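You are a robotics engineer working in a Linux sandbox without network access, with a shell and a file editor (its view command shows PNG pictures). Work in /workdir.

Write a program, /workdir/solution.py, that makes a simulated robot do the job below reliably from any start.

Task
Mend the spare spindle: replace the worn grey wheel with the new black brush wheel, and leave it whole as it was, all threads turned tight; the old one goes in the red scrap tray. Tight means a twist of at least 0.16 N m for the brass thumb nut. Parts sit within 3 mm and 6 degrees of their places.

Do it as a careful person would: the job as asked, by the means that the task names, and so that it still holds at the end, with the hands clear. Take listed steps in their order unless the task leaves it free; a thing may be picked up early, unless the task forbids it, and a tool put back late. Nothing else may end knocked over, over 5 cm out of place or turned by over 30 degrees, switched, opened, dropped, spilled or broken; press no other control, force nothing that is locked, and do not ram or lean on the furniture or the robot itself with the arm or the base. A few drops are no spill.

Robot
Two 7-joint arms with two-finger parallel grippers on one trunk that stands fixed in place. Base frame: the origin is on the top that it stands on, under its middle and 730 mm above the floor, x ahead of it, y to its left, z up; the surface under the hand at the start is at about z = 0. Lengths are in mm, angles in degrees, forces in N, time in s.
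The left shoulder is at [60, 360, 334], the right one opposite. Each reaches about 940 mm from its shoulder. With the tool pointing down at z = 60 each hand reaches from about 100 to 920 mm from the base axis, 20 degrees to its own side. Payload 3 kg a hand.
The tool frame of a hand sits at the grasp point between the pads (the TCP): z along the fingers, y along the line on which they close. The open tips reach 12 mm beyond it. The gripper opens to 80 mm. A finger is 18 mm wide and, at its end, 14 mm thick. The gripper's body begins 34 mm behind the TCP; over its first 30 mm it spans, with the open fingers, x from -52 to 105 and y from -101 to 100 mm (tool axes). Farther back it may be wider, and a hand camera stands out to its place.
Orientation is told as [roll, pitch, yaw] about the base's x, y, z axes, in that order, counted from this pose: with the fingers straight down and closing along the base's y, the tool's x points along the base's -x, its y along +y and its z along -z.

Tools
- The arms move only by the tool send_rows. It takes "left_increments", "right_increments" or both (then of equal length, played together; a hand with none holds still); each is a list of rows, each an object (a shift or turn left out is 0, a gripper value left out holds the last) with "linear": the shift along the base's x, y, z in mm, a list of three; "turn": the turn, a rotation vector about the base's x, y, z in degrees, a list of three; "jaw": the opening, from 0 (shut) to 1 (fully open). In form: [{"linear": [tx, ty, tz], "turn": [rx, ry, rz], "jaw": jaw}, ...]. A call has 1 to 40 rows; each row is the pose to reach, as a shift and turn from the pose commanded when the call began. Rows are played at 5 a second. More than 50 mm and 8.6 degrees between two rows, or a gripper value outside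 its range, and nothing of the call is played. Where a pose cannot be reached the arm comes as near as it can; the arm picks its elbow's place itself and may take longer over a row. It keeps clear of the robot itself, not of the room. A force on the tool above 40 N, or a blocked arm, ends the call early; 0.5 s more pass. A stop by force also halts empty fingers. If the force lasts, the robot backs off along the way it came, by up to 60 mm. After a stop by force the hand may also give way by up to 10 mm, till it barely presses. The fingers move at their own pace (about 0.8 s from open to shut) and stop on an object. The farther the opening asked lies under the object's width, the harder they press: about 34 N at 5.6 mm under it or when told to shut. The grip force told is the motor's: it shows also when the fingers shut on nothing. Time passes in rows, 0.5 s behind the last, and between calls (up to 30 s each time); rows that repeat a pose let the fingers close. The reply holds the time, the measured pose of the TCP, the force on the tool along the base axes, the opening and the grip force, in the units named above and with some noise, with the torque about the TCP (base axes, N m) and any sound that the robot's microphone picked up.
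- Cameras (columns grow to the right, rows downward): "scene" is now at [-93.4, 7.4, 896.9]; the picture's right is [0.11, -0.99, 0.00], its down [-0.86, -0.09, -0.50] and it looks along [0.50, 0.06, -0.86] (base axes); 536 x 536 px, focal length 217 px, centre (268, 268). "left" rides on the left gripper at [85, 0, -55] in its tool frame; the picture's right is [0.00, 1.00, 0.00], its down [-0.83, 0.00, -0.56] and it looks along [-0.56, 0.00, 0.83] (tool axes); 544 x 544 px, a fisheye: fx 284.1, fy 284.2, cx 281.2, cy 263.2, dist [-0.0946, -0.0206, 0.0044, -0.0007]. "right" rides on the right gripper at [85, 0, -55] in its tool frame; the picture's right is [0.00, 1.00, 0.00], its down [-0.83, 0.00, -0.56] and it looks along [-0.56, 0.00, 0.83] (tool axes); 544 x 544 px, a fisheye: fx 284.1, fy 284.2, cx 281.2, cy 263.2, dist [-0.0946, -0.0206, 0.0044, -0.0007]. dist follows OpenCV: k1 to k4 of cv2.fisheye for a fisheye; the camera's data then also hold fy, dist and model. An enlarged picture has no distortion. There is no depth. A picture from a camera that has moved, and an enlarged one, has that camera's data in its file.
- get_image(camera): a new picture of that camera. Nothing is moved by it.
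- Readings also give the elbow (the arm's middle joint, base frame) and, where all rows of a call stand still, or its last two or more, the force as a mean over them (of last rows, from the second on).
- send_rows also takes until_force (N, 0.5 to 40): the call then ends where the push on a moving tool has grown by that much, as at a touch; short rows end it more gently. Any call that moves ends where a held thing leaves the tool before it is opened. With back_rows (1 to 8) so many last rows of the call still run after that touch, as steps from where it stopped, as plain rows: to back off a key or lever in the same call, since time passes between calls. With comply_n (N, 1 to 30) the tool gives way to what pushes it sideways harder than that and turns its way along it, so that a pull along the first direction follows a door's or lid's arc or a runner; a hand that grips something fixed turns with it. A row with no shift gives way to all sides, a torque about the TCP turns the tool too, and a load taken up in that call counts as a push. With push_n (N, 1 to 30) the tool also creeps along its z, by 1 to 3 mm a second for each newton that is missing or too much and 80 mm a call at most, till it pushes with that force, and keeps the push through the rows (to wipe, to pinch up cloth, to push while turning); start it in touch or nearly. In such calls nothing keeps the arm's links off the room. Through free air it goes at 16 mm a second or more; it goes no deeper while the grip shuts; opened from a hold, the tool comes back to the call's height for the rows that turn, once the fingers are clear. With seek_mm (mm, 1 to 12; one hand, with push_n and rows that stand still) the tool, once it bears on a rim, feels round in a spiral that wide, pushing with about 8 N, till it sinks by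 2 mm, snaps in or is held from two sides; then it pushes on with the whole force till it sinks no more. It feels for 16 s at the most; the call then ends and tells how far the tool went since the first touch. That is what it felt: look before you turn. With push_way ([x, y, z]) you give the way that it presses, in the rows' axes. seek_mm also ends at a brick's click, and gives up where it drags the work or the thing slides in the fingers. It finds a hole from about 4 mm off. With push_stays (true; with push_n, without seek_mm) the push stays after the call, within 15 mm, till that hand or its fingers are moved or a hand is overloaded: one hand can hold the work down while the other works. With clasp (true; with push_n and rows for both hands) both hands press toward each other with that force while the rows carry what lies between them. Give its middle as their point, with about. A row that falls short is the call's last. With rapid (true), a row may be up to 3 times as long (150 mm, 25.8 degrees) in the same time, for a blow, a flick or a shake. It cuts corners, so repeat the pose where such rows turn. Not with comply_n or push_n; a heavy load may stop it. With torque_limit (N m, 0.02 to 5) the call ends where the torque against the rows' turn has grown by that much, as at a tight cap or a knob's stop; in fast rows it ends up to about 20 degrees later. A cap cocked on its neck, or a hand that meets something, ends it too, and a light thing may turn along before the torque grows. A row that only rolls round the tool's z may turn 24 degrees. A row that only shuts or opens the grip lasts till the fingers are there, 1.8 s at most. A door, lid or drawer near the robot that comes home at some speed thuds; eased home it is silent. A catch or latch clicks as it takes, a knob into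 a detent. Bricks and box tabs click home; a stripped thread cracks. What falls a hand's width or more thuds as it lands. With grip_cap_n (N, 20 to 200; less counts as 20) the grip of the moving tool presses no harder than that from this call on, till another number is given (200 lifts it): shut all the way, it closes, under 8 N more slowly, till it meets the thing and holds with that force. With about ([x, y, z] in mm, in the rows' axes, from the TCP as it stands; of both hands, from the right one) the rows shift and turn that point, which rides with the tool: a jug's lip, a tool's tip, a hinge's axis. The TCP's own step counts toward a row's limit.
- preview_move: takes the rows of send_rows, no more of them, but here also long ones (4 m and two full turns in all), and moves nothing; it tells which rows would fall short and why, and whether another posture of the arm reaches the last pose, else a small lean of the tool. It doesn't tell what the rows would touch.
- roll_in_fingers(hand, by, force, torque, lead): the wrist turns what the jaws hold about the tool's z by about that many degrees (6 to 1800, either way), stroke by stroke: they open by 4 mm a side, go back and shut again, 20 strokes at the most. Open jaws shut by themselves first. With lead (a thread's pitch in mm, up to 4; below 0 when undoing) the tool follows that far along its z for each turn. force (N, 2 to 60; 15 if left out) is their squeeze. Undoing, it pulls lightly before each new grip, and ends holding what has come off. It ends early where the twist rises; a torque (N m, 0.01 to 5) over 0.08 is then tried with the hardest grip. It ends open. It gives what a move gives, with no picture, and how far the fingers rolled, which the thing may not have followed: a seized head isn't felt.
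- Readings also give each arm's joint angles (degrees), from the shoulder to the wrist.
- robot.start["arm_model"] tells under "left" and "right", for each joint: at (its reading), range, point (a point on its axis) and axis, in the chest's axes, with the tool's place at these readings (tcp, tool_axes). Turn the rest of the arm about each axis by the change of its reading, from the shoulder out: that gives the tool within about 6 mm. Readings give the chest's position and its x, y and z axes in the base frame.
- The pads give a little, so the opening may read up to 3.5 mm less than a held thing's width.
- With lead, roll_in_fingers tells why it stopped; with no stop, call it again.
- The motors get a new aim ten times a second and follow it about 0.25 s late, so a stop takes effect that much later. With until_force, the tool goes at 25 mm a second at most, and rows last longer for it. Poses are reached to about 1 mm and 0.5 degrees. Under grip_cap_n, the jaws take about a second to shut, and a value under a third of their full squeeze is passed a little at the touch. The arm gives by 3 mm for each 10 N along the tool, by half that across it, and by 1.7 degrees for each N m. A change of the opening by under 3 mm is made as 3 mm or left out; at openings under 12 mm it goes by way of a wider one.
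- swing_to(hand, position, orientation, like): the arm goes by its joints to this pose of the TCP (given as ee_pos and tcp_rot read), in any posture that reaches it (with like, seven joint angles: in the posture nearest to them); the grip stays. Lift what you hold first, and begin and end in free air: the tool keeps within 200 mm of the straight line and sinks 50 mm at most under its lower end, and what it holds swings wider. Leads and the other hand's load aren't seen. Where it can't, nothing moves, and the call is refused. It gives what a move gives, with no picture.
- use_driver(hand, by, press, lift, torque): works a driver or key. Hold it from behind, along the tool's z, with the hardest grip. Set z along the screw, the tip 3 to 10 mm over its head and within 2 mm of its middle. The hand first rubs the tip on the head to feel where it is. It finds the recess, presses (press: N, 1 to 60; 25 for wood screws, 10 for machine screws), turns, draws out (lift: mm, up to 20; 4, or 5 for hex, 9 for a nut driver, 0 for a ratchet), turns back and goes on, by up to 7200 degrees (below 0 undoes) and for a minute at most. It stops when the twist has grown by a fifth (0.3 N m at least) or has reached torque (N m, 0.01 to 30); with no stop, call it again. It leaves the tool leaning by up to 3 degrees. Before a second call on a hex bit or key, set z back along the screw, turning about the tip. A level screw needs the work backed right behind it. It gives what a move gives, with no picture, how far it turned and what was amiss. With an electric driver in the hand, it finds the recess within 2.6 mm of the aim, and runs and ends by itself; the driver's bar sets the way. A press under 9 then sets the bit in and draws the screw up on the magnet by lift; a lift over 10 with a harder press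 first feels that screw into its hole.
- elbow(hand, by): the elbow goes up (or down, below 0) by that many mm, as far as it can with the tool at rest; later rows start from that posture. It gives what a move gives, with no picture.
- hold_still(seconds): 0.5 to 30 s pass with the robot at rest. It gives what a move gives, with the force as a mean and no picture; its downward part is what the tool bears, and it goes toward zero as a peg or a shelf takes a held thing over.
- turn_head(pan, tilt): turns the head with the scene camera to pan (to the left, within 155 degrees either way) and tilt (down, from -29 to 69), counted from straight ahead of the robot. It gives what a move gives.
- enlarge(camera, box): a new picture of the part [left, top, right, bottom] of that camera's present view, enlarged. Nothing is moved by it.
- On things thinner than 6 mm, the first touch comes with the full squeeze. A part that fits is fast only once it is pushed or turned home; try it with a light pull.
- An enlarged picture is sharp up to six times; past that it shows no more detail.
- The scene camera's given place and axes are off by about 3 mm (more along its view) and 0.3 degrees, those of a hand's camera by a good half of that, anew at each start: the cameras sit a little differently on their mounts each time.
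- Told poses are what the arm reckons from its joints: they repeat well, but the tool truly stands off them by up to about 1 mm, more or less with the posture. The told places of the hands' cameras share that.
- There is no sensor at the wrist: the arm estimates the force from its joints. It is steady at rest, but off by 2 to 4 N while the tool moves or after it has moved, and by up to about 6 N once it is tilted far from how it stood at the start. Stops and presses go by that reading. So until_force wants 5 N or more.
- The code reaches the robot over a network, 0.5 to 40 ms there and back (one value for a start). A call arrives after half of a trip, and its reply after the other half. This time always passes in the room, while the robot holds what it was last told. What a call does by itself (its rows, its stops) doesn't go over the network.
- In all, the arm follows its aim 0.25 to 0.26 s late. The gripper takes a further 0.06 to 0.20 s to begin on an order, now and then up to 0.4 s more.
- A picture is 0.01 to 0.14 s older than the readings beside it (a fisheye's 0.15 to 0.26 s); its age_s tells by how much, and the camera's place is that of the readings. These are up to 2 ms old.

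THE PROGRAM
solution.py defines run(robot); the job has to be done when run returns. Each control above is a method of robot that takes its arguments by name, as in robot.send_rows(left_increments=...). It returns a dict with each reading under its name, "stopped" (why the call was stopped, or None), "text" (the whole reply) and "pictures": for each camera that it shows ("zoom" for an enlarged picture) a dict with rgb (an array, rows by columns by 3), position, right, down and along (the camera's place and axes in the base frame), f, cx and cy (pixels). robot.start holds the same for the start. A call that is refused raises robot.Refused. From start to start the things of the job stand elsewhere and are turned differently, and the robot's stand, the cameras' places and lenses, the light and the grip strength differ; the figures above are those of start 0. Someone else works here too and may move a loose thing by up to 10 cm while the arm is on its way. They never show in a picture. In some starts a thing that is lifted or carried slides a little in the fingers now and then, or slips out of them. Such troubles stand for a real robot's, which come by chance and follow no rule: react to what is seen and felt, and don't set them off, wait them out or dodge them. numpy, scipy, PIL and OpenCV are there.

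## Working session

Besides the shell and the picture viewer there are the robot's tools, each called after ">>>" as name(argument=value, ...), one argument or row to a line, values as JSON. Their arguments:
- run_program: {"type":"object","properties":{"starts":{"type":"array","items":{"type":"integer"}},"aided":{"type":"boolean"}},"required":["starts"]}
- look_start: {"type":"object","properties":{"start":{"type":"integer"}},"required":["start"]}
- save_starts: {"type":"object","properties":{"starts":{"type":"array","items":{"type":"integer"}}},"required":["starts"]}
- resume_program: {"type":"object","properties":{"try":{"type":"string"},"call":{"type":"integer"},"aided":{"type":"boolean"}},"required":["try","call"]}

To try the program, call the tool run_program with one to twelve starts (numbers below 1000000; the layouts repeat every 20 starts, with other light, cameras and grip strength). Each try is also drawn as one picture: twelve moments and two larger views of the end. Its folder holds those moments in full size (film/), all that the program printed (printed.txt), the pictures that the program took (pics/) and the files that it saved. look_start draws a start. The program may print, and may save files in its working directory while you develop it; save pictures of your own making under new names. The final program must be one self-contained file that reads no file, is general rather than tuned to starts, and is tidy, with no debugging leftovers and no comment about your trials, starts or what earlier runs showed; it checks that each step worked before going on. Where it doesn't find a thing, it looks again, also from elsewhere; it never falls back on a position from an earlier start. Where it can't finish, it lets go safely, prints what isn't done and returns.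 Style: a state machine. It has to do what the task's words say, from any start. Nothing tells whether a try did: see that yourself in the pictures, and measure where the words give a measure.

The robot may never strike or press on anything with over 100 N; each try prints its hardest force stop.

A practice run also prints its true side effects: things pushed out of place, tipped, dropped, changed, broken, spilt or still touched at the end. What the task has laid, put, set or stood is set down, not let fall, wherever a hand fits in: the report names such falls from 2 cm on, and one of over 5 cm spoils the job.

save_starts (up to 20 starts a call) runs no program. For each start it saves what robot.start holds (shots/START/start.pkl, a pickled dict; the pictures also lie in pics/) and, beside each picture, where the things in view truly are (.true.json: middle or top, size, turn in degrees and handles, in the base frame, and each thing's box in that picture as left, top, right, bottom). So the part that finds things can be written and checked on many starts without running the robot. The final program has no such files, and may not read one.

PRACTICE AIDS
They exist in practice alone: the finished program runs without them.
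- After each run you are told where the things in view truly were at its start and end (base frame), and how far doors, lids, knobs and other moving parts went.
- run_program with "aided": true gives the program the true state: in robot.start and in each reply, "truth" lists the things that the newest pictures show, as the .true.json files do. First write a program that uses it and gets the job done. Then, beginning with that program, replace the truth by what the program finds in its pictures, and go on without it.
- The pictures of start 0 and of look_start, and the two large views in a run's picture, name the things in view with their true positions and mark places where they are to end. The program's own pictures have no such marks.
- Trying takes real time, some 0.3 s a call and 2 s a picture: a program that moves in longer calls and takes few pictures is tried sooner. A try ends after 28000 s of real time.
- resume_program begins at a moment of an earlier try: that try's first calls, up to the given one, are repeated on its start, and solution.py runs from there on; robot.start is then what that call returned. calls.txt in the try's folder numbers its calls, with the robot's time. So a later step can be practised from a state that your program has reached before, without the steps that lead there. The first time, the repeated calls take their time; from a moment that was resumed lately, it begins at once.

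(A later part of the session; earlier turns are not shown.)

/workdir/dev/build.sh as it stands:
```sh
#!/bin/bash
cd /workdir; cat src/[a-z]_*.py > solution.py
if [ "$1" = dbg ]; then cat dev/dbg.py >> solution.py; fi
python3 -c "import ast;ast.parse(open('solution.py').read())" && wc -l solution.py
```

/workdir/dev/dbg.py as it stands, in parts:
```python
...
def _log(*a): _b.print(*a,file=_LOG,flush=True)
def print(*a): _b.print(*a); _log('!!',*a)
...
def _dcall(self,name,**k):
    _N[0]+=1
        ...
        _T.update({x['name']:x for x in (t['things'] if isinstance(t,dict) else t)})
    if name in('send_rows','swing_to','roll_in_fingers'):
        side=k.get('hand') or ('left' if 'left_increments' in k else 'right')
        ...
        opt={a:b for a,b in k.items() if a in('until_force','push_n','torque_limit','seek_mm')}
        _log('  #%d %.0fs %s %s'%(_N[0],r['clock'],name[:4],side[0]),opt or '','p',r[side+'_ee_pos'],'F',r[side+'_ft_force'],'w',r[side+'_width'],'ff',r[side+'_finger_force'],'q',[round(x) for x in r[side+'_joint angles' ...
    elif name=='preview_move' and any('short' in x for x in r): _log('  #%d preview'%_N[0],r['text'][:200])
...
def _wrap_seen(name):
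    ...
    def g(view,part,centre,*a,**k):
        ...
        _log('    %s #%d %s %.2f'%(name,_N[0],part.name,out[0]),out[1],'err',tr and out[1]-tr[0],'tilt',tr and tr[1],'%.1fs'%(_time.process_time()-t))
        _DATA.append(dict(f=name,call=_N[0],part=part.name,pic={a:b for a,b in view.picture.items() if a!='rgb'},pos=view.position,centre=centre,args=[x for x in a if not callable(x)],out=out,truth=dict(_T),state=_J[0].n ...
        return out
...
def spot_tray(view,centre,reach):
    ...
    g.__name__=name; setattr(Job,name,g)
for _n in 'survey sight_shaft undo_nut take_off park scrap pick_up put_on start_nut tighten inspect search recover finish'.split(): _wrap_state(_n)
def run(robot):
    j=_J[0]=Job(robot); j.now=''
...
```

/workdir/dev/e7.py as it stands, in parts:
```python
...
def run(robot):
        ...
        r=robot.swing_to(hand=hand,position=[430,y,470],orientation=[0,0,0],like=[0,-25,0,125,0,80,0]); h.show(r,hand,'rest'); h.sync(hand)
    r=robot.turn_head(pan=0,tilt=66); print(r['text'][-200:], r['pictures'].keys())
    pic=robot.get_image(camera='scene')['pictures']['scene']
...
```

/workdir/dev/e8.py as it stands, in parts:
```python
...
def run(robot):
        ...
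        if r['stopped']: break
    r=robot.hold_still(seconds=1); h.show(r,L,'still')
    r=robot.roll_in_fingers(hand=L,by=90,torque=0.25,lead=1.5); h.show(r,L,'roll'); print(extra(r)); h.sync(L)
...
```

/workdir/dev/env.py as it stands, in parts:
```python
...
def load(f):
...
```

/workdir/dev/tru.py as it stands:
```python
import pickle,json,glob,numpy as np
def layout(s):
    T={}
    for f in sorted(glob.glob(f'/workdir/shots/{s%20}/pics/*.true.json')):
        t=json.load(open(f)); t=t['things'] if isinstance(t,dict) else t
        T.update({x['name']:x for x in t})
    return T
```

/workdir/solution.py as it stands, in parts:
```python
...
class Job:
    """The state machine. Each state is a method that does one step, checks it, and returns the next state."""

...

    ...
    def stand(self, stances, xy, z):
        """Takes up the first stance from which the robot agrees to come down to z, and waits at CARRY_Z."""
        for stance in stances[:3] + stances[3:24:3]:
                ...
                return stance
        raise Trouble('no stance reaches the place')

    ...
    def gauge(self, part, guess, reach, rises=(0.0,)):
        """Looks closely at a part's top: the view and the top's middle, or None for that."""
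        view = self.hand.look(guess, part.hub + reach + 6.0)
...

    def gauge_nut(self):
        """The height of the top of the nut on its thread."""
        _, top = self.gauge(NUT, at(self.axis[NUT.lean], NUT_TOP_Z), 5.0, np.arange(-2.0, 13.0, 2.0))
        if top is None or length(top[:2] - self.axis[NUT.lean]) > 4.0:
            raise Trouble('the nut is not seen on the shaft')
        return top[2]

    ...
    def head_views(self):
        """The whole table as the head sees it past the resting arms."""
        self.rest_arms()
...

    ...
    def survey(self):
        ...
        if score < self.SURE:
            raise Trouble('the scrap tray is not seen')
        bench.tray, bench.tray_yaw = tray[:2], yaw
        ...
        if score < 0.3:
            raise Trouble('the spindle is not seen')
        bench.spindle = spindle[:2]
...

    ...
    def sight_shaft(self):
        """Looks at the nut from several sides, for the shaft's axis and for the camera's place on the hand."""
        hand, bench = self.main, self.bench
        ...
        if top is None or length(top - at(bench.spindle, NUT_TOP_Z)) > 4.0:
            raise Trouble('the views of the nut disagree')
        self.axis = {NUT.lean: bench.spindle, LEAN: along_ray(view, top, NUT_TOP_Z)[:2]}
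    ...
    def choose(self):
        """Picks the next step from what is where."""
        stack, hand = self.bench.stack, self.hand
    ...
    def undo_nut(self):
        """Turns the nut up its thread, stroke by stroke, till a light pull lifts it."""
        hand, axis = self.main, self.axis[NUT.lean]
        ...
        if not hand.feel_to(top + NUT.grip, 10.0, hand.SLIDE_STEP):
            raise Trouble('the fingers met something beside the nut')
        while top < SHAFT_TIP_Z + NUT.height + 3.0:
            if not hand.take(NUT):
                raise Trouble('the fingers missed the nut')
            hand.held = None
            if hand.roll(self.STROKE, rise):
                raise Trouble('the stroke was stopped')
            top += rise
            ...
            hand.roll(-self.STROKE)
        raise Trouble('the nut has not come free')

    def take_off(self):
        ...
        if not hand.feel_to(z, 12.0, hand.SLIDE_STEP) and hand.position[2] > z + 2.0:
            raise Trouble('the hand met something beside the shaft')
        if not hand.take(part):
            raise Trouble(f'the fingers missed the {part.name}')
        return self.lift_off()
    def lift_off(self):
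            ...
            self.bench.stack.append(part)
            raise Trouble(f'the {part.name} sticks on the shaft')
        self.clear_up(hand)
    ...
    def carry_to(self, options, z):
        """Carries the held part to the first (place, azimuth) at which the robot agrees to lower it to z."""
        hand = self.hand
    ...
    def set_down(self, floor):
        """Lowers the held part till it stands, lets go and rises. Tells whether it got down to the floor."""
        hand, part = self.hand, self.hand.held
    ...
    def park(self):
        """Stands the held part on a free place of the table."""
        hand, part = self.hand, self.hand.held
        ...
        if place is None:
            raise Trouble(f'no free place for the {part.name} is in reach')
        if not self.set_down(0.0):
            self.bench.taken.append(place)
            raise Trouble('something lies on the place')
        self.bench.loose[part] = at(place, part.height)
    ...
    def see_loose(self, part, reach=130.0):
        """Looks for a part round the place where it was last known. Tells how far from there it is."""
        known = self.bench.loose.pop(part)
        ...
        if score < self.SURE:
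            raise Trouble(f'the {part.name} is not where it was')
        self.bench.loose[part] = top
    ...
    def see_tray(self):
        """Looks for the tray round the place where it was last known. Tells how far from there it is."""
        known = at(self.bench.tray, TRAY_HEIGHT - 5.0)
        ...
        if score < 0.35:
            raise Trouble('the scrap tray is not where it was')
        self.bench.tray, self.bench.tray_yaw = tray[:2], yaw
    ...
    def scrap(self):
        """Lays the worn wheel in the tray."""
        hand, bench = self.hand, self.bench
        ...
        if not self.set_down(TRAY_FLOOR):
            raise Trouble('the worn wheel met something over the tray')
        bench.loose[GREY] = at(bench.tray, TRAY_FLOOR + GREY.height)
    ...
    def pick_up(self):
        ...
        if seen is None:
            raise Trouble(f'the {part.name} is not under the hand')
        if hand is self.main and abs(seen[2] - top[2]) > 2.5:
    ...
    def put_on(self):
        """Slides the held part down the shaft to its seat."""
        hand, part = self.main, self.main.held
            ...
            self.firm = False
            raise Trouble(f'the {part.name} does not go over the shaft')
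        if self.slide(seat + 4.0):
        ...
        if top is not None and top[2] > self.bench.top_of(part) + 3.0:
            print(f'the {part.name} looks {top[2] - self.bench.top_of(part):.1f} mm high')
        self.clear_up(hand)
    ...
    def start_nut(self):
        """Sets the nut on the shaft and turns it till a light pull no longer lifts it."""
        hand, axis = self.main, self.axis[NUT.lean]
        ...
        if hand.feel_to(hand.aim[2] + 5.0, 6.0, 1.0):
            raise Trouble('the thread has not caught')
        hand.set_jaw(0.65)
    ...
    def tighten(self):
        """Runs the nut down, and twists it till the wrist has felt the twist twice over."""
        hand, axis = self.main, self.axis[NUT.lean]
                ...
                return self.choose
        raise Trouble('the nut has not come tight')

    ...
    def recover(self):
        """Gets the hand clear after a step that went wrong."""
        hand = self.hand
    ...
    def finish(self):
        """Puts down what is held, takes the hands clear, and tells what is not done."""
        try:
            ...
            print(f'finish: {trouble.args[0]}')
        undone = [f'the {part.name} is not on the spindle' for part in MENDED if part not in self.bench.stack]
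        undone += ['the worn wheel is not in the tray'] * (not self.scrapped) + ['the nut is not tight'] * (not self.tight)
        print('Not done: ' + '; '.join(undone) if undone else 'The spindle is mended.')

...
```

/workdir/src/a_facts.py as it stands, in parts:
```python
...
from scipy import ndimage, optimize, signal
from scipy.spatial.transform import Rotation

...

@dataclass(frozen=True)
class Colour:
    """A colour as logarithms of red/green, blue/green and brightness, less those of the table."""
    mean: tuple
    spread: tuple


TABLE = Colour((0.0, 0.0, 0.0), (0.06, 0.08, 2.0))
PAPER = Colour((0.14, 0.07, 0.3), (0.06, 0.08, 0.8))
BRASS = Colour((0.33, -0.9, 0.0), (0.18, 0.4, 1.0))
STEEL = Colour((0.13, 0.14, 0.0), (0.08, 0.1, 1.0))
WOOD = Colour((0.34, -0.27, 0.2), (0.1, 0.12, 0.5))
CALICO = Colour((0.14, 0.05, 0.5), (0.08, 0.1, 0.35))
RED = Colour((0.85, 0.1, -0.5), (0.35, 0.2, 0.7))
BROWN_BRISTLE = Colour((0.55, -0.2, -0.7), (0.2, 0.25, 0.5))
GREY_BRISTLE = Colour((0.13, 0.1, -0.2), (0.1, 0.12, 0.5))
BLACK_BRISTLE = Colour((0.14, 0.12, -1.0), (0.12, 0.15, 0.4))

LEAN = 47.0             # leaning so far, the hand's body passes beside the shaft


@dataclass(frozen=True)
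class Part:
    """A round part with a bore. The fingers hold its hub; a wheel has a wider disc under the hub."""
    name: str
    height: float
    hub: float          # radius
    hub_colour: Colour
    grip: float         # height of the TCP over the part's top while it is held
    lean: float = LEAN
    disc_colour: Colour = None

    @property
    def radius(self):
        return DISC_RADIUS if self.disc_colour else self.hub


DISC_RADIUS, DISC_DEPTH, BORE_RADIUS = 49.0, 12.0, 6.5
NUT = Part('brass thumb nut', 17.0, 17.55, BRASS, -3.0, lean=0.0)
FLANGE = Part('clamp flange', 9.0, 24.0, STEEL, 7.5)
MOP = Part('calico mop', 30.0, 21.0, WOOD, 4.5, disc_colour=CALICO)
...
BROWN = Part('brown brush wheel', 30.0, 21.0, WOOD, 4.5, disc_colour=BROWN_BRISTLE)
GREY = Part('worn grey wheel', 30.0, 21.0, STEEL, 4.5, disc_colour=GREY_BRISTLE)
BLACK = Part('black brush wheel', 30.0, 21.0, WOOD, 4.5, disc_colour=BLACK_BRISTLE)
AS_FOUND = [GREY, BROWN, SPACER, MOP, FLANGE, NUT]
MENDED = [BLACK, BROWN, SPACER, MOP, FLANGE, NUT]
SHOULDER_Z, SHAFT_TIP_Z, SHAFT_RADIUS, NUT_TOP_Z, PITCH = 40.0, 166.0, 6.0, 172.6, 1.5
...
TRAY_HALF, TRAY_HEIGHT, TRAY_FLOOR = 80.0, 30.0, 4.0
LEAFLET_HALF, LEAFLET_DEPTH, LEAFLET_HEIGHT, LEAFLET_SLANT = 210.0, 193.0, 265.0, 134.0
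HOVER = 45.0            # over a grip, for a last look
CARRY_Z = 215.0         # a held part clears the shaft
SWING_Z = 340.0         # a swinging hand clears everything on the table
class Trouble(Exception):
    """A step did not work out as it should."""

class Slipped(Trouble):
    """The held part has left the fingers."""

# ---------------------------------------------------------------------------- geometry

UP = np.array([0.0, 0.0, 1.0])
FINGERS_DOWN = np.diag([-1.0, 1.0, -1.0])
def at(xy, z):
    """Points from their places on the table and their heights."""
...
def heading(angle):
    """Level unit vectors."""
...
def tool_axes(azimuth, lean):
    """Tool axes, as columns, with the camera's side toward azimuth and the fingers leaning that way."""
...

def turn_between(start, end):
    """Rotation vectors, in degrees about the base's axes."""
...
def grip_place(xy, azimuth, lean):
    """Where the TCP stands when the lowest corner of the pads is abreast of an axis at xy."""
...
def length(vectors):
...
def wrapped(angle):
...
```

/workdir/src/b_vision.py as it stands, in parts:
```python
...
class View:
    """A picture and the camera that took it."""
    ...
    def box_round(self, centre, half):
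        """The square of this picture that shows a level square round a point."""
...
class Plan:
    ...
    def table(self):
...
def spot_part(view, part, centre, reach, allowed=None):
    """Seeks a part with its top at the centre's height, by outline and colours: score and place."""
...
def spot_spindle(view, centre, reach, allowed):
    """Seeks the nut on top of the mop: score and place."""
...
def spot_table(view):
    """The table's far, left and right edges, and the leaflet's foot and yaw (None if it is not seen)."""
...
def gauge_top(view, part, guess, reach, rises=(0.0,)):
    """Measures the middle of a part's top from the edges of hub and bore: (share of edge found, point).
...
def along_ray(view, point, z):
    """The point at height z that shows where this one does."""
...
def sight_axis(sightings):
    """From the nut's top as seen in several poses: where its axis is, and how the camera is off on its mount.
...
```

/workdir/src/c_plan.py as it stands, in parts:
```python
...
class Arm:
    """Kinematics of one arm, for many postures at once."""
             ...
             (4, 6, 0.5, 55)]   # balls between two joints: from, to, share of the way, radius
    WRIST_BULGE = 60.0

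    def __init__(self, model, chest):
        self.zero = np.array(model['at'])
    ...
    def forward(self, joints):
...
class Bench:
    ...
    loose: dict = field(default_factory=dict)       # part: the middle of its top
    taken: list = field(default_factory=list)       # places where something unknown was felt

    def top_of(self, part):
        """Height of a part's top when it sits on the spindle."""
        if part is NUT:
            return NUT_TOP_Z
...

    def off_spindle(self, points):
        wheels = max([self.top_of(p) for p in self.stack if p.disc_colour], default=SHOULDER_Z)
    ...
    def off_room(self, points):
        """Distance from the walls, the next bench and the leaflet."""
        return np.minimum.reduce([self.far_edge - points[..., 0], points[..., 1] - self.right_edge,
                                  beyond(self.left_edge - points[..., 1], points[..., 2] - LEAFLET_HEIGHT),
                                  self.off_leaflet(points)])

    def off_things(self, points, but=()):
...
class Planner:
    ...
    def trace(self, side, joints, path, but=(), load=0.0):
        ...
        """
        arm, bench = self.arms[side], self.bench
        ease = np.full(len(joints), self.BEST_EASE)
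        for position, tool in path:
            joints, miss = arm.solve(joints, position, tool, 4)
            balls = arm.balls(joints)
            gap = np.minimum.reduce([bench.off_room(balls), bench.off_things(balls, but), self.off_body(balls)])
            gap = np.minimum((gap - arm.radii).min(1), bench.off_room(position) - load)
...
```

```bash
cd /workdir; cp -r src /workdir/dev/src_014; python3 - <<'E'
import re
def sub(f,a,b,n=1):
    s=open(f).read(); assert s.count(a)>=1,(f,a); open(f,'w').write(s.replace(a,b) if n==0 else s.replace(a,b,n))
A='src/a_facts.py'
s=open(A).read()
i=s.index('PAPER ='); j=s.index('LEAN = 47')
s=s[:i]+'''BRASS = Colour((0.33, -0.85, 0.1), (0.2, 0.42, 1.0))
STEEL = Colour((0.12, 0.13, 0.6), (0.08, 0.1, 0.9))
ZINC = Colour((0.15, 0.08, 0.2), (0.08, 0.1, 0.5))
WOOD = Colour((0.34, -0.21, 0.22), (0.1, 0.13, 0.5))
CALICO = Colour((0.15, 0.04, 0.48), (0.08, 0.1, 0.35))
RED = Colour((0.64, 0.1, -0.18), (0.25, 0.15, 0.6))
BROWN_BRISTLE = Colour((0.58, -0.2, -0.8), (0.18, 0.18, 0.5))
GREY_BRISTLE = Colour((0.16, 0.07, -0.38), (0.1, 0.12, 0.45))
BLACK_BRISTLE = Colour((0.14, 0.12, -1.05), (0.12, 0.15, 0.4))

'''+s[j:]
s=s.replace("21.0, STEEL, 4.5","21.0, ZINC, 4.5").replace('CARRY_Z = 215.0 ','CARRY_Z = 220.0 ')
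s=s.replace('''def turn_between(''','''def about_up(angle):
    """The matrix of a turn round the upright."""
    return Rotation.from_euler('z', angle, degrees=True).as_matrix()


def turn_between(''')
open(A,'w').write(s)

C='src/c_plan.py'
s=open(C).read()
s=s.replace('''    WRIST_BULGE = 60.0
''','''    WRIST_BULGE = 60.0
    REST = np.array([0.0, -42.0, 0.0, 112.0, 0.0, 95.0, 0.0])
''')
s=s.replace('''        return np.minimum.reduce([self.far_edge - points[..., 0], points[..., 1] - self.right_edge,
''','''        walls = np.minimum(self.far_edge - points[..., 0], points[..., 1] - self.right_edge) - 10.0
        return np.minimum.reduce([walls, 
''').replace('''[walls, 
                                  beyond(self.left_edge - points[..., 1], points[..., 2] - LEAFLET_HEIGHT),
                                  self.off_leaflet(points)])''','''[walls, beyond(self.left_edge - points[..., 1], points[..., 2] - LEAFLET_HEIGHT),
                                  self.off_leaflet(points)])''')
i=s.index('@dataclass\nclass Stance')
s=s[:i]+'''@dataclass
class Stance:
    """A hand over the table."""
    side: str
    azimuth: float
    lean: float
    place: np.ndarray       # of the TCP, from CARRY_Z up
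    joints: np.ndarray
    ease: float = 1.0


class Planner:
    """Rates moves by their ease: 0 is touching or at a joint's stop, 1 is comfortable."""

    EASY_ANGLE, EASY_GAP = 14.0, 25.0
    BEST_EASE, FAIR_EASE, LEAST_EASE = 1.6, 0.4, 0.15
    MAST = [(75.0, 0.0, 150.0), (25.0, 0.0, np.inf)]        # radius, bottom, top
    ARM_BASE = [(100.0, 0.0, 140.0), (82.0, 0.0, 460.0), (125.0, 240.0, 440.0)]

    def __init__(self, start, bench):
        chest = np.array(start['chest position'])
        self.arms = {side: Arm(start['arm_model'][side], chest) for side in ('left', 'right')}
        self.bench = bench
        self.other_arm = {}
        for side, other in (('left', self.arms['right']), ('right', self.arms['left'])):
            balls, radii = other.balls(Arm.REST[None])[0], other.radii[:, None]
            self.other_arm[side] = (balls - radii).min(0), (balls + radii).max(0)

    def off_body(self, points):
        posts = [(np.zeros(2), self.MAST)] + [(arm.shoulder, self.ARM_BASE) for arm in self.arms.values()]
        return np.minimum.reduce([off_post(points, xy, radius, top, bottom)
                                  for xy, shape in posts for radius, bottom, top in shape])

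    def ease(self, side, joints, but=(), load=0.0):
        """Of postures. The hand may come near the things named in but; load is the radius of what it holds."""
        arm, bench, (low, high) = self.arms[side], self.bench, self.other_arm[side]
        balls = arm.balls(joints)
        gap = np.minimum.reduce([bench.off_room(balls), bench.off_things(balls, but), self.off_body(balls),
                                 np.maximum(low - balls, balls - high).max(-1)])
        gap = np.minimum((gap - arm.radii).min(1), bench.off_room(balls[:, :2].mean(1)) - load)
        return np.minimum(np.minimum(arm.margin(joints) / self.EASY_ANGLE, gap / self.EASY_GAP), self.BEST_EASE)

    def trace(self, side, joints, path, but=(), load=0.0):
        """Follows poses (positions, tool axes) from these joint angles: their ease, and the last angles."""
        ease = np.inf
        for position, tool in path:
            joints, miss = self.arms[side].solve(joints, position, tool, 4)
            ease = np.minimum(ease, np.minimum(self.ease(side, joints, but, load), 2.0 - miss / 3.0))
        return ease, joints

    def swings(self, side, starts, ends, load):
        """Ease of swings that go straight by the joints. The tool must not stray far or sink."""
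        starts, ends = np.broadcast_arrays(starts, ends)
        joints = (starts[:, None] + np.linspace(0.0, 1.0, 20)[:, None] * (ends - starts)[:, None]).reshape(-1, 7)
        tcp = self.arms[side].forward(joints)[0].reshape(len(starts), -1, 3)
        stray = length(tcp - np.linspace(tcp[:, 0], tcp[:, -1], tcp.shape[1], axis=1)).max(1)
        sink = np.minimum(tcp[:, 0, 2], tcp[:, -1, 2]) - tcp[..., 2].min(1)
        ease = self.ease(side, joints, load=load).reshape(len(starts), -1).min(1)
        return np.where((stray < 175.0) & (sink < 38.0) & (tcp[..., 2].min(1) > SWING_Z - 38.0), ease, -np.inf)

    def route(self, side, start, goal, load=0.0):
        """Postures to swing through, the goal last, so that the arm clears the room. None if there are none."""
        need = min(1.0, *self.ease(side, np.array([start, goal]), load=load)) - 0.1
        if self.swings(side, start[None], goal, load)[0] > need:
            return [goal]
        dice = np.random.default_rng(0)
        vias = dice.dirichlet((1.5, 1.5, 1.0), 250) @ np.array([start, goal, Arm.REST]) + dice.normal(0.0, 12.0, (250, 7))
        vias = vias[self.ease(side, vias, load=load) > 1.0]
        first, last = self.swings(side, start, vias, load) > need, self.swings(side, vias, goal, load) > need
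        way = np.abs(vias - start).max(1), np.abs(vias - goal).max(1)
        if (first & last).any():
            return [vias[np.where(first & last, way[0] + way[1], np.inf).argmin()], goal]
        pairs = np.array(list(itertools.product(vias[first][:15], vias[last][:15]))).reshape(-1, 2, 7)
        clear = pairs[self.swings(side, pairs[:, 0], pairs[:, 1], load) > need] if len(pairs) else []
        return [*clear[0], goal] if len(clear) else None

    def stances(self, sides, xy, z, leans, but=(), near=None, turn=0.0):
        """Ways to come down on xy as far as z and to turn there, the best first, with their joint angles at SWING_Z.

        Of ways that are alike in ease, those with joint angles near the given ones come first. Beside a shoulder,
        the hand may come in from farther out.
        """
        azimuth, swivel = (a.ravel() for a in np.meshgrid(np.arange(-180.0, 180.0, 10.0), [-35.0, 0.0, 35.0, 70.0]))
        outward = min((xy[:2] - arm.shoulder for arm in self.arms.values()), key=length)
        asides = [np.zeros(2)]
        if length(outward) < 300.0 and 'spindle' not in but:
            asides += [60.0 * (outward / length(outward) + [ahead, 0.0]) for ahead in (0.0, 1.0)]
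        found = []
        for side, lean, aside in itertools.product(sides, leans, asides):
            place, tool = grip_place(xy, azimuth, lean), tool_axes(azimuth, lean)
            low = self.arms[side].postures(at(place, z), tool, swivel)
            rise = [at(place, z)] + [at(place + share * aside, z + HOVER + share * (CARRY_Z - z - HOVER))
                                     for share in np.linspace(0.0, 1.0, 4)] + [at(place + aside, SWING_Z)]
            ease, high = self.trace(side, low, [(position, tool) for position in rise], but)
            if turn:
                round_it = [(at(place, z), tool_axes(azimuth + a, lean)) for a in np.linspace(0.0, turn, 10)]
                ease = np.minimum(ease, self.trace(side, low, round_it, but)[0])
            cost = np.abs(swivel) / 300.0 + (length(aside) + (0.0 if near is None else length(high - near))) / 400.0
            found += [(ease[i] - cost[i], Stance(side, azimuth[i], lean, place[i] + aside, high[i], ease[i]))
                      for i in np.flatnonzero(ease > self.LEAST_EASE)]
        return [stance for _, stance in sorted(found, key=lambda entry: -entry[0])]

    def carries(self, stance, part, places, azimuths, z, but=()):
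        """Ease of carrying a part from a stance to each of these places and azimuths, and of lowering it there."""
        goal, tool = grip_place(places, azimuths, stance.lean), tool_axes(azimuths, stance.lean)
        path = [(at(stance.place + share * (goal - stance.place), CARRY_Z),
                 tool_axes(stance.azimuth + share * (azimuths - stance.azimuth), stance.lean))
                for share in np.linspace(0.0, 1.0, 9)]
        start = np.tile(stance.joints, (len(goal), 1))
        ease, over = self.trace(stance.side, start, path, ('spindle', part), part.radius)
        for heights in (np.linspace(CARRY_Z, z, 4)[1:], [SWING_Z]):
            leg = [(at(goal, height), tool) for height in heights]
            ease = np.minimum(ease, self.trace(stance.side, over, leg, (part, *but), part.radius)[0])
        return ease

    def free_places(self, part):
        """Places on the table with room for this part, and how much room they leave."""
        bench = self.bench
        x, y = np.meshgrid(np.arange(150.0, bench.far_edge, 35.0), np.arange(bench.right_edge, bench.left_edge, 35.0))
        points = at(np.stack([x.ravel(), y.ravel()], 1), 0.0)
        room = np.minimum.reduce([bench.off_room(points) - 30.0, self.off_body(points) - 30.0,
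                                  bench.off_things(points, (part,))]) - part.radius
        return points[room > 20.0, :2], room[room > 20.0]

    def parkings(self, stance, part):
        """Places and azimuths at which a held part can be set down, the best first.

        Good places are near the spindle and handy for the left arm, and the way there leads over bare table.
        """
        bench, (places, room) = self.bench, self.free_places(part)
        way = at(np.linspace(np.broadcast_to(bench.spindle, places.shape), places, 12), 5.0)
        crossed = np.mean(bench.off_things(way, ('spindle', part)) < part.radius, 0)
        reach = length(places - self.arms['left'].shoulder)
        cost = (length(places - bench.spindle) + np.abs(reach - 480.0)) / 500.0 + crossed - np.minimum(room, 60.0) / 80.0
        index, turn = (a.ravel() for a in np.meshgrid(np.argsort(cost)[:110], np.arange(-120.0, 121.0, 30.0)))
        ease = self.carries(stance, part, places[index], stance.azimuth + turn, part.height + part.grip)
        order = np.argsort(cost[index] + np.abs(turn) / 400.0 - np.minimum(ease, 1.2))
        return [(places[index[i]], stance.azimuth + turn[i]) for i in order if ease[i] > self.LEAST_EASE]
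'''
open(C,'w').write(s)
E
cat > dev/tplan.py <<'E'
import sys,pickle,time,types; sys.path.insert(0,'/workdir/dev')
from tru import *
exec(open('/workdir/src/a_facts.py').read()+open('/workdir/src/c_plan.py').read())
np.set_printoptions(precision=0,suppress=True,linewidth=200)
def bench_of(s):
    T=layout(s); b=Bench(); b.spindle=np.array(T['brass thumb nut']['centre'][:2]); b.tray=np.array(T['spindle scrap']['top'][:2])
    L=T['leaflet']; b.leaflet_yaw=L['yaw']+90; b.leaflet=np.array(L['centre'][:2])-96.5*heading(b.leaflet_yaw)[:2]
    b.far_edge=b.spindle[0]+455; b.left_edge=b.spindle[1]+625; b.right_edge=b.spindle[1]-620
    b.loose[BLACK]=at(T['black brush wheel']['centre'],30); return b
def d(st,n=1): return ' | '.join('%s az%d l%d e%.2f'%(s.side[0],s.azimuth,s.lean,s.ease) for s in st[:n]) or 'NONE'
if __name__=='__main__':
  for s in map(int,sys.argv[1:]) if sys.argv[1:] else range(20):
    st=pickle.load(open(f'/workdir/shots/{s}/start.pkl','rb')); b=bench_of(s); P=Planner(st,b); t=time.time()
    if s==0: print(P.other_arm)
    e0=[P.swings(k,np.array([st[k+'_joint angles']]),Arm.REST,0)[0] for k in('left','right')]
    n=P.stances(['left'],b.spindle,170,[0],('spindle',),turn=270)
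    w=P.stances(['left'],b.spindle,74,[LEAN],('spindle',))
    k=P.stances(['left'],b.loose[BLACK],34,[LEAN],(BLACK,),w[0].joints); k2=P.stances(['left','right'],b.loose[BLACK],34,[LEAN,25,0],(BLACK,))
    R=lambda a,c,side='left':len(P.route(side,a,c) or [])
    r=[R(Arm.REST,n[0].joints),R(n[0].joints,w[0].joints),R(w[0].joints,Arm.REST)]+([R(w[0].joints,k[0].joints),R(k[0].joints,Arm.REST)] if k else ['-'])+[R(Arm.REST,k2[0].joints,k2[0].side)]
    print(s,'start %.1f %.1f'%tuple(e0),'nut',d(n),' tilt',d(w),' black',d(k),' any',d(k2),'routes',r,'%.1fs'%(time.time()-t))
    out=[]
    for p in AS_FOUND[:0:-1]:
        b.stack.pop(); o=P.parkings(n[0] if p is NUT else w[0],p); b.loose[p]=at(o[0][0],p.height); out.append('%s%s'%(o[0][0],len(o)))
    b.stack=[]
    k=P.stances(['left'],b.loose[BLACK],34,[LEAN],(BLACK,),w[0].joints)
    az=w[0].azimuth+np.arange(-180.,181,15); e=P.carries(w[0],GREY,np.tile(b.tray,(len(az),1)),az,38,('tray',))
    print('      ',*out,'black then',d(k),'tray %.2f'%e.max())
E
python3 dev/tplan.py
```

```text
{'left': (array([-160., -475.,  554.]), array([ 426., -245.,  955.])), 'right': (array([-160.,  245.,  554.]), array([426., 475., 955.]))}
0 start -0.6 1.6 nut l az-90 l0 e1.07  tilt l az-180 l47 e1.60  black l az-150 l47 e0.69  any l az-150 l47 e0.69 routes [1, 1, 1, 1, 1, 1] 1.0s
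       [465. 210.]66 [325. 140.]106 [220. 105.]67 [500. 350.]94 [ 290. -175.]24 black then l az-150 l47 e0.47 tray 1.20
1 start 1.6 1.6 nut l az-60 l0 e1.52  tilt l az-130 l47 e1.60  black l az-180 l47 e1.17  any l az-180 l25 e1.54 routes [1, 1, 1, 1, 1, 1] 1.0s
       [ 360. -160.]113 [395. 120.]134 [570. 295.]156 [ 360. -300.]62 [220. 190.]62 black then l az-180 l47 e1.45 tray 1.60
2 start 1.6 1.6 nut l az-70 l0 e1.60  tilt l az-180 l47 e1.60  black l az-110 l47 e0.33  any r az-170 l47 e1.04 routes [1, 1, 1, 1, 2, 1] 1.1s
       [360.  70.]70 [535. 420.]54 [150. 140.]37 [ 290. -210.]39 [535. 315.]23 black then l az-120 l47 e0.55 tray 1.60
3 start 1.6 1.6 nut l az-70 l0 e1.60  tilt l az-180 l47 e1.60  black NONE  any r az-180 l25 e1.60 routes [1, 1, 1, '-', 1] 0.4s
       [430.   5.]177 [185.  75.]162 [255.   5.]135 [535. 215.]122 [535. 110.]69 black then NONE tray 1.60
4 start 1.6 1.6 nut l az-70 l0 e1.60  tilt l az-180 l47 e1.60  black l az-160 l47 e0.88  any r az170 l47 e1.47 routes [1, 1, 1, 2, 1, 1] 1.1s
       [395.  55.]163 [150. 125.]158 [255.  55.]147 [570.  90.]147 [570. 230.]109 black then l az-160 l47 e1.10 tray 1.60
5 start 1.6 -0.5 nut l az-50 l0 e1.02  tilt l az-140 l47 e1.42  black l az150 l47 e0.39  any l az150 l25 e1.38 routes [1, 1, 1, 1, 1, 1] 1.0s
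       [465. 190.]128 [360. 120.]143 [535. 330.]94 [430.  85.]65 [255. 155.]44 black then l az-10 l47 e0.48 tray 1.49Traceback (most recent call last):
  File "/workdir/dev/tplan.py", line 20, in <module>
    r=[R(Arm.REST,n[0].joints),R(n[0].joints,w[0].joints),R(w[0].joints,Arm.REST)]+([R(w[0].joints,k[0].joints),R(k[0].joints,Arm.REST)] if k else ['-'])+[R(Arm.REST,k2[0].joints,k2[0].side)]
                  ~^^^
IndexError: list index out of range
```

```bash
cd /workdir; python3 - <<'E'
C='src/c_plan.py'
s=open(C).read()
i=s.index('        self.other_arm = {}'); j=s.index('    def off_body')
s=s[:i]+'''        self.other_arm = {side: self.arms[other].balls(Arm.REST[None])[0]
                          for side, other in (('left', 'right'), ('right', 'left'))}

'''+s[j:]
s=s.replace('''        arm, bench, (low, high) = self.arms[side], self.bench, self.other_arm[side]
        balls = arm.balls(joints)
        gap = np.minimum.reduce([bench.off_room(balls), bench.off_things(balls, but), self.off_body(balls),
                                 np.maximum(low - balls, balls - high).max(-1)])
''','''        arm, bench = self.arms[side], self.bench
        balls = arm.balls(joints)
        other = (distance.cdist(balls.reshape(-1, 3), self.other_arm[side]) - arm.radii).min(1)
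        gap = np.minimum.reduce([bench.off_room(balls), bench.off_things(balls, but), self.off_body(balls),
                                 other.reshape(balls.shape[:2])])
''').replace('REST = np.array([0.0, -42.0, 0.0, 112.0, 0.0, 95.0, 0.0])','REST = np.array([0.0, -48.0, 0.0, 108.0, 0.0, 105.0, 0.0])')
s=s.replace('distance.cdist','cdist')
open(C,'w').write(s)
A='src/a_facts.py'
s=open(A).read()
s=s.replace('from scipy.spatial.transform','from scipy.spatial.distance import cdist\nfrom scipy.spatial.transform')
open(A,'w').write(s)
E
sed -i "s/if s==0: print(P.other_arm)/if s==0: print(P.arms['left'].forward(Arm.REST[None])[:2],P.other_arm['left'][[0,4,13,14,18]])/" dev/tplan.py; python3 dev/tplan.py
```

```text
(array([[310., 360., 693.]]), array([[[-1.,  0.,  0.],
        [ 0.,  1.,  0.],
        [-0.,  0., -1.]]])) [[ 310. -396.  693.]
 [ 294. -360.  753.]
 [ 243. -360.  944.]
 [-119. -360.  607.]
 [ 172. -360.  870.]]
0 start -0.6 1.6 nut l az-90 l0 e1.07  tilt l az-180 l47 e1.60  black l az160 l47 e0.67  any l az170 l47 e0.82 routes [1, 1, 1, 1, 2, 2] 2.0s
       [465. 210.]81 [325. 140.]119 [220. 105.]74 [ 290. -140.]108 [500. 385.]66 black then l az-110 l47 e0.65 tray 1.20
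1 start 1.6 1.6 nut l az-60 l0 e1.52  tilt l az-130 l47 e1.60  black l az170 l47 e1.60  any l az170 l47 e1.60 routes [1, 1, 1, 1, 1, 1] 1.5s
       [ 360. -195.]223 [395. 120.]164 [570. 295.]197 [ 325. -335.]103 [220. 190.]73 black then l az-180 l47 e1.45 tray 1.60
2 start 1.6 1.6 nut l az-70 l0 e1.60  tilt l az-180 l47 e1.60  black l az-150 l47 e1.57  any l az-170 l47 e1.60 routes [1, 1, 1, 1, 2, 2] 1.9s
       [360.  70.]132 [ 255. -175.]63 [150. 140.]67 [500. 315.]70 [500. 455.]41 black then l az-140 l47 e1.60 tray 1.60
3 start 1.6 1.6 nut l az-70 l0 e1.60  tilt l az-180 l47 e1.60  black l az-130 l47 e0.90  any r az-180 l25 e1.60 routes [1, 1, 1, 1, 2, 1] 0.9s
       [430.   5.]198 [185.  75.]168 [255.   5.]138 [535. 215.]130 [ 290. -310.]72 black then l az-130 l47 e0.90 tray 1.60
4 start 1.6 1.6 nut l az-70 l0 e1.60  tilt l az-180 l47 e1.60  black l az170 l47 e1.60  any l az170 l47 e1.60 routes [1, 1, 1, 1, 2, 2] 2.0s
       [395.  55.]197 [150. 125.]166 [255.  55.]158 [570.  90.]156 [570. 230.]120 black then l az170 l47 e1.60 tray 1.60
5 start 1.6 -0.5 nut l az-50 l0 e1.02  tilt l az70 l47 e1.60  black l az120 l47 e0.91  any l az140 l25 e1.53 routes [1, 1, 1, 1, 1, 1] 1.6s
       [465. 190.]143 [535. 330.]108 [535. 470.]61 [360. 120.]44 [220. 190.]21 black then l az120 l47 e0.91 tray 1.60
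6 start 1.6 1.6 nut l az-90 l0 e0.52  tilt l az-180 l47 e1.60  black l az-150 l47 e1.11  any l az-160 l25 e1.51 routes [1, 1, 1, 1, 2, 2] 1.8s
       [325. -45.]202 [500. -45.]161 [185. -45.]135 [500.  60.]156 [535. 200.]84 black then l az-150 l47 e1.11 tray 1.60
7 start 1.6 1.6 nut l az-70 l0 e1.60  tilt l az-130 l47 e1.60  black l az160 l47 e1.44  any l az160 l47 e1.44 routes [1, 1, 1, 1, 2, 2] 2.1s
       [ 360. -330.]50 [150.  90.]51 [255.  90.]52 [465. 405.]33 [ 290. -435.]29 black then l az170 l47 e1.20 tray 1.41
8 start 1.0 0.3 nut l az-70 l0 e1.60  tilt l az-180 l47 e1.60  black l az-150 l47 e1.60  any l az-180 l47 e1.60 routes [1, 1, 1, 1, 2, 2] 2.3s
       [360.  70.]163 [500. 245.]117 [ 360. -140.]94 [535. 385.]89 [150. 140.]39 black then l az-150 l47 e1.60 tray 1.60
9 start 1.6 1.6 nut l az-50 l0 e1.52  tilt l az-180 l47 e1.60  black l az120 l47 e1.48  any l az110 l25 e1.56 routes [1, 1, 1, 1, 1, 1] 1.8s
       [430. 120.]257 [ 325. -160.]211 [535. 190.]231 [ 255. -300.]145 [325. 155.]130 black then l az130 l47 e1.28 tray 1.60
10 start 1.6 1.5 nut l az-70 l0 e1.60  tilt l az-180 l47 e1.60  black NONE  any r az-180 l47 e1.60 routes [1, 1, 1, '-', 1] 1.7s
       [360.   5.]149 [185.  75.]114 [255.   5.]92 [605. 180.]88 [ 290. -345.]66 black then NONE tray 1.60
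11 start 1.6 1.6 nut l az-70 l0 e1.60  tilt l az-180 l47 e1.60  black l az170 l47 e1.60  any l az170 l47 e1.60 routes [1, 1, 1, 1, 2, 2] 2.2s
       [360.  55.]117 [150. 125.]86 [255.  55.]91 [535. 265.]75 [ 395. -260.]58 black then NONE tray 1.60
12 start -0.7 0.3 nut l az-50 l0 e1.02  tilt l az-180 l47 e1.60  black l az-150 l47 e0.66  any l az-150 l47 e0.66 routes [1, 1, 1, 1, 1, 1] 1.7s
       [ 255. -195.]162 [500. 470.]93 [255. 155.]69 [ 290. -335.]64 [535. 365.]33 black then l az-150 l47 e0.66 tray 1.60
13 start 1.6 1.6 nut l az-70 l0 e1.60  tilt l az-180 l47 e1.60  black l az160 l47 e1.60  any l az160 l47 e1.60 routes [1, 1, 1, 1, 2, 2] 2.2s
       [395.  55.]181 [150. 125.]157 [255.  55.]152 [605. 160.]136 [ 395. -330.]108 black then l az-170 l47 e0.67 tray 1.60
14 start -1.1 1.5 nut l az-70 l0 e1.60  tilt l az-150 l47 e1.60  black l az130 l47 e1.46  any l az130 l47 e1.46 routes [1, 1, 1, 1, 1, 1] 1.6s
       [500. 315.]49 [ 290. -385.]65 [150. 140.]39 [255. 140.]47 [465. 455.]28 black then l az130 l47 e1.46 tray 1.60
15 start -0.8 1.6 nut l az-70 l0 e1.60  tilt l az-180 l47 e1.60  black l az-150 l47 e0.95  any l az160 l25 e1.60 routes [1, 1, 1, 1, 1, 2] 2.0s
       [500. 315.]58 [290. 140.]62 [150. 140.]58 [535. 455.]51 [ 290. -455.]31 black then l az-150 l47 e0.95 tray 1.60
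16 start 1.5 1.6 nut l az-70 l0 e1.07  tilt l az-180 l47 e1.60  black l az140 l47 e1.52  any l az170 l25 e1.55 routes [1, 1, 1, 1, 1, 1] 1.7s
       [430. 140.]100 [325.  70.]142 [220. 105.]103 [500. 315.]137 [500. 455.]42 black then l az140 l47 e1.52 tray 1.21
17 start 1.6 1.6 nut l az-90 l0 e0.51  tilt l az-180 l47 e1.60  black NONE  any l az-160 l25 e1.33 routes [1, 1, 1, '-', 2] 1.9s
       [325. -45.]100 [185. -45.]75 [500. 270.]69 [255. -80.]19 [150. 130.]24 black then NONE tray 1.60
18 start 1.6 1.6 nut l az-70 l0 e1.60  tilt l az-180 l47 e1.60  black l az-140 l47 e0.52  any l az150 l25 e1.60 routes [1, 1, 1, 1, 1, 2] 2.7s
       [500. 175.]121 [360.  70.]123 [150. 140.]103 [500. 315.]117 [500. 455.]46 black then l az-140 l47 e1.03 tray 1.60
19 start 1.6 1.6 nut l az-70 l0 e1.60  tilt l az-130 l47 e1.60  black l az-170 l47 e0.56  any r az-140 l47 e1.17 routes [1, 1, 1, 1, 2, 2] 2.2s
       [255.   5.]90 [150. 110.]68 [570. 215.]46 [150. -30.]34 [500. 355.]25 black then l az-160 l47 e0.68 tray 1.60
```

```bash
cd /workdir; cat > src/d_hand.py <<'E'


# ---------------------------------------------------------------------------- moving

class Link:
    """Calls the robot and keeps its newest readings."""

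    def __init__(self, robot):
        self.robot, self.readings = robot, dict(robot.start)

    def call(self, name, **arguments):
        try:
            reply = getattr(self.robot, name)(**arguments)
        except self.robot.Refused as refusal:
            raise Trouble(f'{name} was refused ({refusal})') from refusal
        self.readings.update(reply)
        return reply

    def picture(self, camera, box=None):
        if box is None:
            return self.call('get_image', camera=camera)['pictures'][camera]
        return self.call('enlarge', camera=camera, box=box)['pictures']['zoom']


class Hand:
    """One hand and its camera. Its commanded pose is a place (aim) and an azimuth, by which its attitude is turned."""

    ROW_TURN, ROW_ROLL, MOST_ROWS = 8.0, 23.0, 40
    FREE_STEP, CARRY_STEP, SLIDE_STEP, TOUCH_STEP = 40.0, 25.0, 5.0, 1.5

    def __init__(self, link, side, arm):
        self.link, self.side, self.arm = link, side, arm
        self.held = None
        self.azimuth = self.lean = 0.0
        self.take_stock()
        self.attitude = about_up(-self.azimuth) @ self.tool
        self.way_out = None             # where it has to pass CARRY_Z on its way up
        self.lens = link.robot.start['pictures'][side]
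        view = View(self.lens)
        self.mount = (view.position - self.position) @ self.tool, view.axes @ self.tool
        self.camera_shift = np.zeros(3)

    def reading(self, name):
        return np.array(self.link.readings[f'{self.side}_{name}'], float)

    position = property(lambda self: self.reading('ee_pos'))
    joints = property(lambda self: self.reading('joint angles'))
    width = property(lambda self: float(self.reading('width')))
    force = property(lambda self: self.reading('ft_force'))
    resting = property(lambda self: np.abs(self.joints - Arm.REST).max() < 25.0 and self.position[2] > 600.0)
    stance = property(lambda self: Stance(self.side, self.azimuth, self.lean, self.aim[:2], self.joints))

    @property
    def tool(self):
        return Rotation.from_euler('xyz', self.reading('tcp_rot'), degrees=True).as_matrix() @ FINGERS_DOWN

    def take_stock(self):
        """Takes the measured pose as the commanded one, as the robot does after a stop."""
        self.aim, self.aim_tool = self.position, self.tool
        self.azimuth += wrapped(np.degrees(np.arctan2(self.tool[0, 1], -self.tool[1, 1])) - self.azimuth)

    def place_for(self, xy, z):
        """Where the TCP stands to hold a hub at xy."""
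        return at(grip_place(xy, self.azimuth, self.lean), z)

    def grips(self, part):
        return -4.0 < self.width - 2.0 * part.hub < 2.5

    def check_hold(self, reply):
        if self.held and ('left the tool' in (reply['stopped'] or '') or not self.grips(self.held)):
            part, self.held = self.held, None
            self.take_stock()
            raise Trouble(f'the {part.name} slipped out')

    def rows(self, poses):
        return [{'linear': (position - self.aim).tolist(),
                 'turn': turn_between(self.aim_tool, about_up(azimuth) @ self.attitude).tolist()}
                for position, azimuth in poses]

    def path(self, targets, step, turn=ROW_TURN):
        """Poses, a step apart, along straight lines through the targets (place, azimuth)."""
        poses, (position, azimuth) = [], (self.aim, self.azimuth)
        for goal, facing in targets:
            count = int(np.ceil(max(length(goal - position) / step, abs(facing - azimuth) / turn, 1e-6)))
            poses += [(position + share * (goal - position), azimuth + share * (facing - azimuth))
                      for share in np.arange(1, count + 1) / count]
            position, azimuth = goal, facing
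        return poses

    def play(self, poses, jaw=None, **options):
        """Plays the poses, and tells why the robot stopped short of the last, if it did."""
        askew = length(turn_between(self.aim_tool, about_up(self.azimuth) @ self.attitude))
        if askew > self.ROW_TURN:
            self.attitude, self.lean = about_up(-self.azimuth) @ self.aim_tool, np.nan
        elif askew > 0.5:
            poses = [(self.aim, self.azimuth)] + poses
        for first in range(0, len(poses), self.MOST_ROWS):
            batch = poses[first:first + self.MOST_ROWS]
            rows = [row if jaw is None else {**row, 'jaw': jaw} for row in self.rows(batch)]
            start = self.aim
            reply = self.link.call('send_rows', **{f'{self.side}_increments': rows}, **options)
            self.aim, self.azimuth = batch[-1]
            self.aim_tool = about_up(self.azimuth) @ self.attitude
            self.check_hold(reply)
            if reply['stopped']:
                if 'as far along as the tool got' in reply['stopped']:
                    way = (self.aim - start) / length(self.aim - start)
                    self.aim = start + way * ((self.position - start) @ way)
                else:
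                    self.take_stock()
                return reply['stopped']
            if 'push_n' in options:
                self.aim = at(self.aim, self.position[2])
            if length(self.position - self.aim) > 7.0 or length(turn_between(self.tool, self.aim_tool)) > 4.0:
                self.take_stock()
                raise Trouble(f'the {self.side} hand fell short of its pose')
        return None

    def travel(self, *targets, jaw=None):
        """Goes through free air, by places or by pairs of a place and an azimuth."""
        targets = [target if isinstance(target, tuple) else (target, self.azimuth) for target in targets]
        stopped = self.play(self.path(targets, self.CARRY_STEP if self.held else self.FREE_STEP), jaw)
        if stopped:
            raise Trouble(f'the {self.side} hand was stopped on its way ({stopped})')
        self.aim = self.aim + 0.3 * (self.position - self.aim)

    def rise(self, z=CARRY_Z):
        """Goes up clear of whatever it is at."""
        way = []
        if self.way_out is not None and self.aim[2] < CARRY_Z - HOVER:
            way += [at(self.aim, min(self.aim[2] + HOVER, 110.0)), at(self.way_out, CARRY_Z)]
        self.way_out = None
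        last = way[-1] if way else self.aim
        if last[2] < z - 1.0:
            way.append(at(last, z))
        if way:
            self.travel(*way)

    def feel_to(self, z, force, step):
        """Goes straight up or down, unless it meets this force. Tells whether it got there."""
        return not self.play(self.path([(at(self.aim, z), self.azimuth)], step), until_force=force)

    def slide(self, z):
        """Goes up or down along the shaft, and gives way sideways where it rubs. Tells whether it got there."""
        for _ in range(4):
            if self.feel_to(z, 14.0, self.SLIDE_STEP):
                return True
            self.play([(self.aim + at(np.clip(0.1 * self.force, -1.0, 1.0), 0.0), self.azimuth)])
        return False

    def roll(self, angle, rise=0.0, pivot=None, turn=ROW_ROLL, **options):
        """Turns the upright tool round its own axis or round an upright one at the pivot."""
        poses = self.path([(self.aim + rise * UP, self.azimuth + angle)], self.FREE_STEP, turn)
        if pivot is not None:
            arm = at(self.aim, 0.0) - at(pivot, 0.0)
            poses = [(position - arm + about_up(azimuth - self.azimuth) @ arm, azimuth) for position, azimuth in poses]
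        return self.play(poses, **options)

    def set_jaw(self, jaw):
        if jaw > 0.0:
            self.held = None
        self.play([(self.aim, self.azimuth)] * 2, jaw)

    def take(self, part):
        """Shuts the fingers, and tells whether they hold something as wide as the part."""
        self.set_jaw(0.0)
        self.held = part if self.grips(part) else None
        return self.held is part

    def can_follow(self, *targets):
        rows = self.rows(self.path(targets, 120.0, 30.0))
        return not any('fall short' in name for name in
                       self.link.call('preview_move', **{f'{self.side}_increments': rows}))

    def swing(self, joints):
        """Goes by the joints to a posture. Tells whether it got there."""
        position, tool = (value[0] for value in self.arm.forward(joints[None])[:2])
        angles = Rotation.from_matrix(tool @ FINGERS_DOWN).as_euler('xyz', degrees=True)
        reply = self.link.call('swing_to', hand=self.side, position=position.tolist(), orientation=angles.tolist(),
                               like=joints.tolist())
        self.take_stock()
        self.attitude, self.lean = about_up(-self.azimuth) @ self.tool, np.nan
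        self.check_hold(reply)
        if reply['stopped'] or length(self.position - position) > 7.0:
            return False
        self.aim, self.aim_tool = position, tool
        return True

    def adopt(self, stance):
        """Counts azimuth and lean as the stance does, in which the hand stands."""
        self.azimuth, self.lean, self.attitude = stance.azimuth, stance.lean, tool_axes(0.0, stance.lean)

    def look(self, centre, half=None):
        """A view with the hand's camera: the whole, or enlarged on a level square round a point."""
        self.check_hold(self.link.call('hold_still', seconds=0.5))
        right, down, along = self.mount[1] @ self.tool.T
        whole = View({**self.lens, 'position': self.position + self.tool @ self.mount[0],
                      'right': right, 'down': down, 'along': along}, self.tool @ self.camera_shift)
        return View(self.link.picture(self.side, half and whole.box_round(centre, half)), self.tool @ self.camera_shift)
E
cat > src/e_job.py <<'E'


# ---------------------------------------------------------------------------- the job

class Job:
    """The state machine. Each state is a method that does one step, checks it, and returns the next state."""

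    SURE, GAUGED = 0.45, 0.5        # least score of a thing that is spotted, least share of a gauged edge
    MOST_TROUBLES, MOST_STEPS = 7, 200
    STROKE, TWIST, AJAR = 270.0, 0.3, 0.65

    def __init__(self, robot):
        self.link, self.bench = Link(robot), Bench()
        self.planner = Planner(robot.start, self.bench)
        self.hands = {side: Hand(self.link, side, arm) for side, arm in self.planner.arms.items()}
        self.main = self.hand = self.hands['left']
        self.part = None                # the part that is being dealt with
        self.stance = {}                # at the spindle, by lean
        self.axis = {}                  # the shaft's, as the main hand sees it, by lean
        self.firm = True                # the held part sits squarely in the fingers
        self.surveyed = self.laid_out = self.scrapped = self.tight = self.inspected = False
        self.troubles = Counter()

    def run(self):
        state = self.choose
        for _ in range(self.MOST_STEPS):
            try:
                state = state()
            except Trouble as trouble:
                print(f'{state.__name__}: {trouble}')
                self.troubles[state, self.part] += 1
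                state = self.recover if self.troubles[state, self.part] <= self.MOST_TROUBLES else None
            if state is None:
                break
        self.finish()

    def choose(self):
        """Picks the next step from what is where."""
        stack, hand = self.bench.stack, self.hand
        rebuilding = stack == MENDED[:len(stack)] and self.scrapped
        if hand.held:
            if hand.held is GREY:
                return self.scrap if self.surveyed else self.park
            fits = hand is self.main and hand.lean == hand.held.lean and self.firm
            if not (rebuilding and hand.held is MENDED[len(stack)] and fits):
                return self.park
            return self.start_nut if hand.held is NUT else self.put_on
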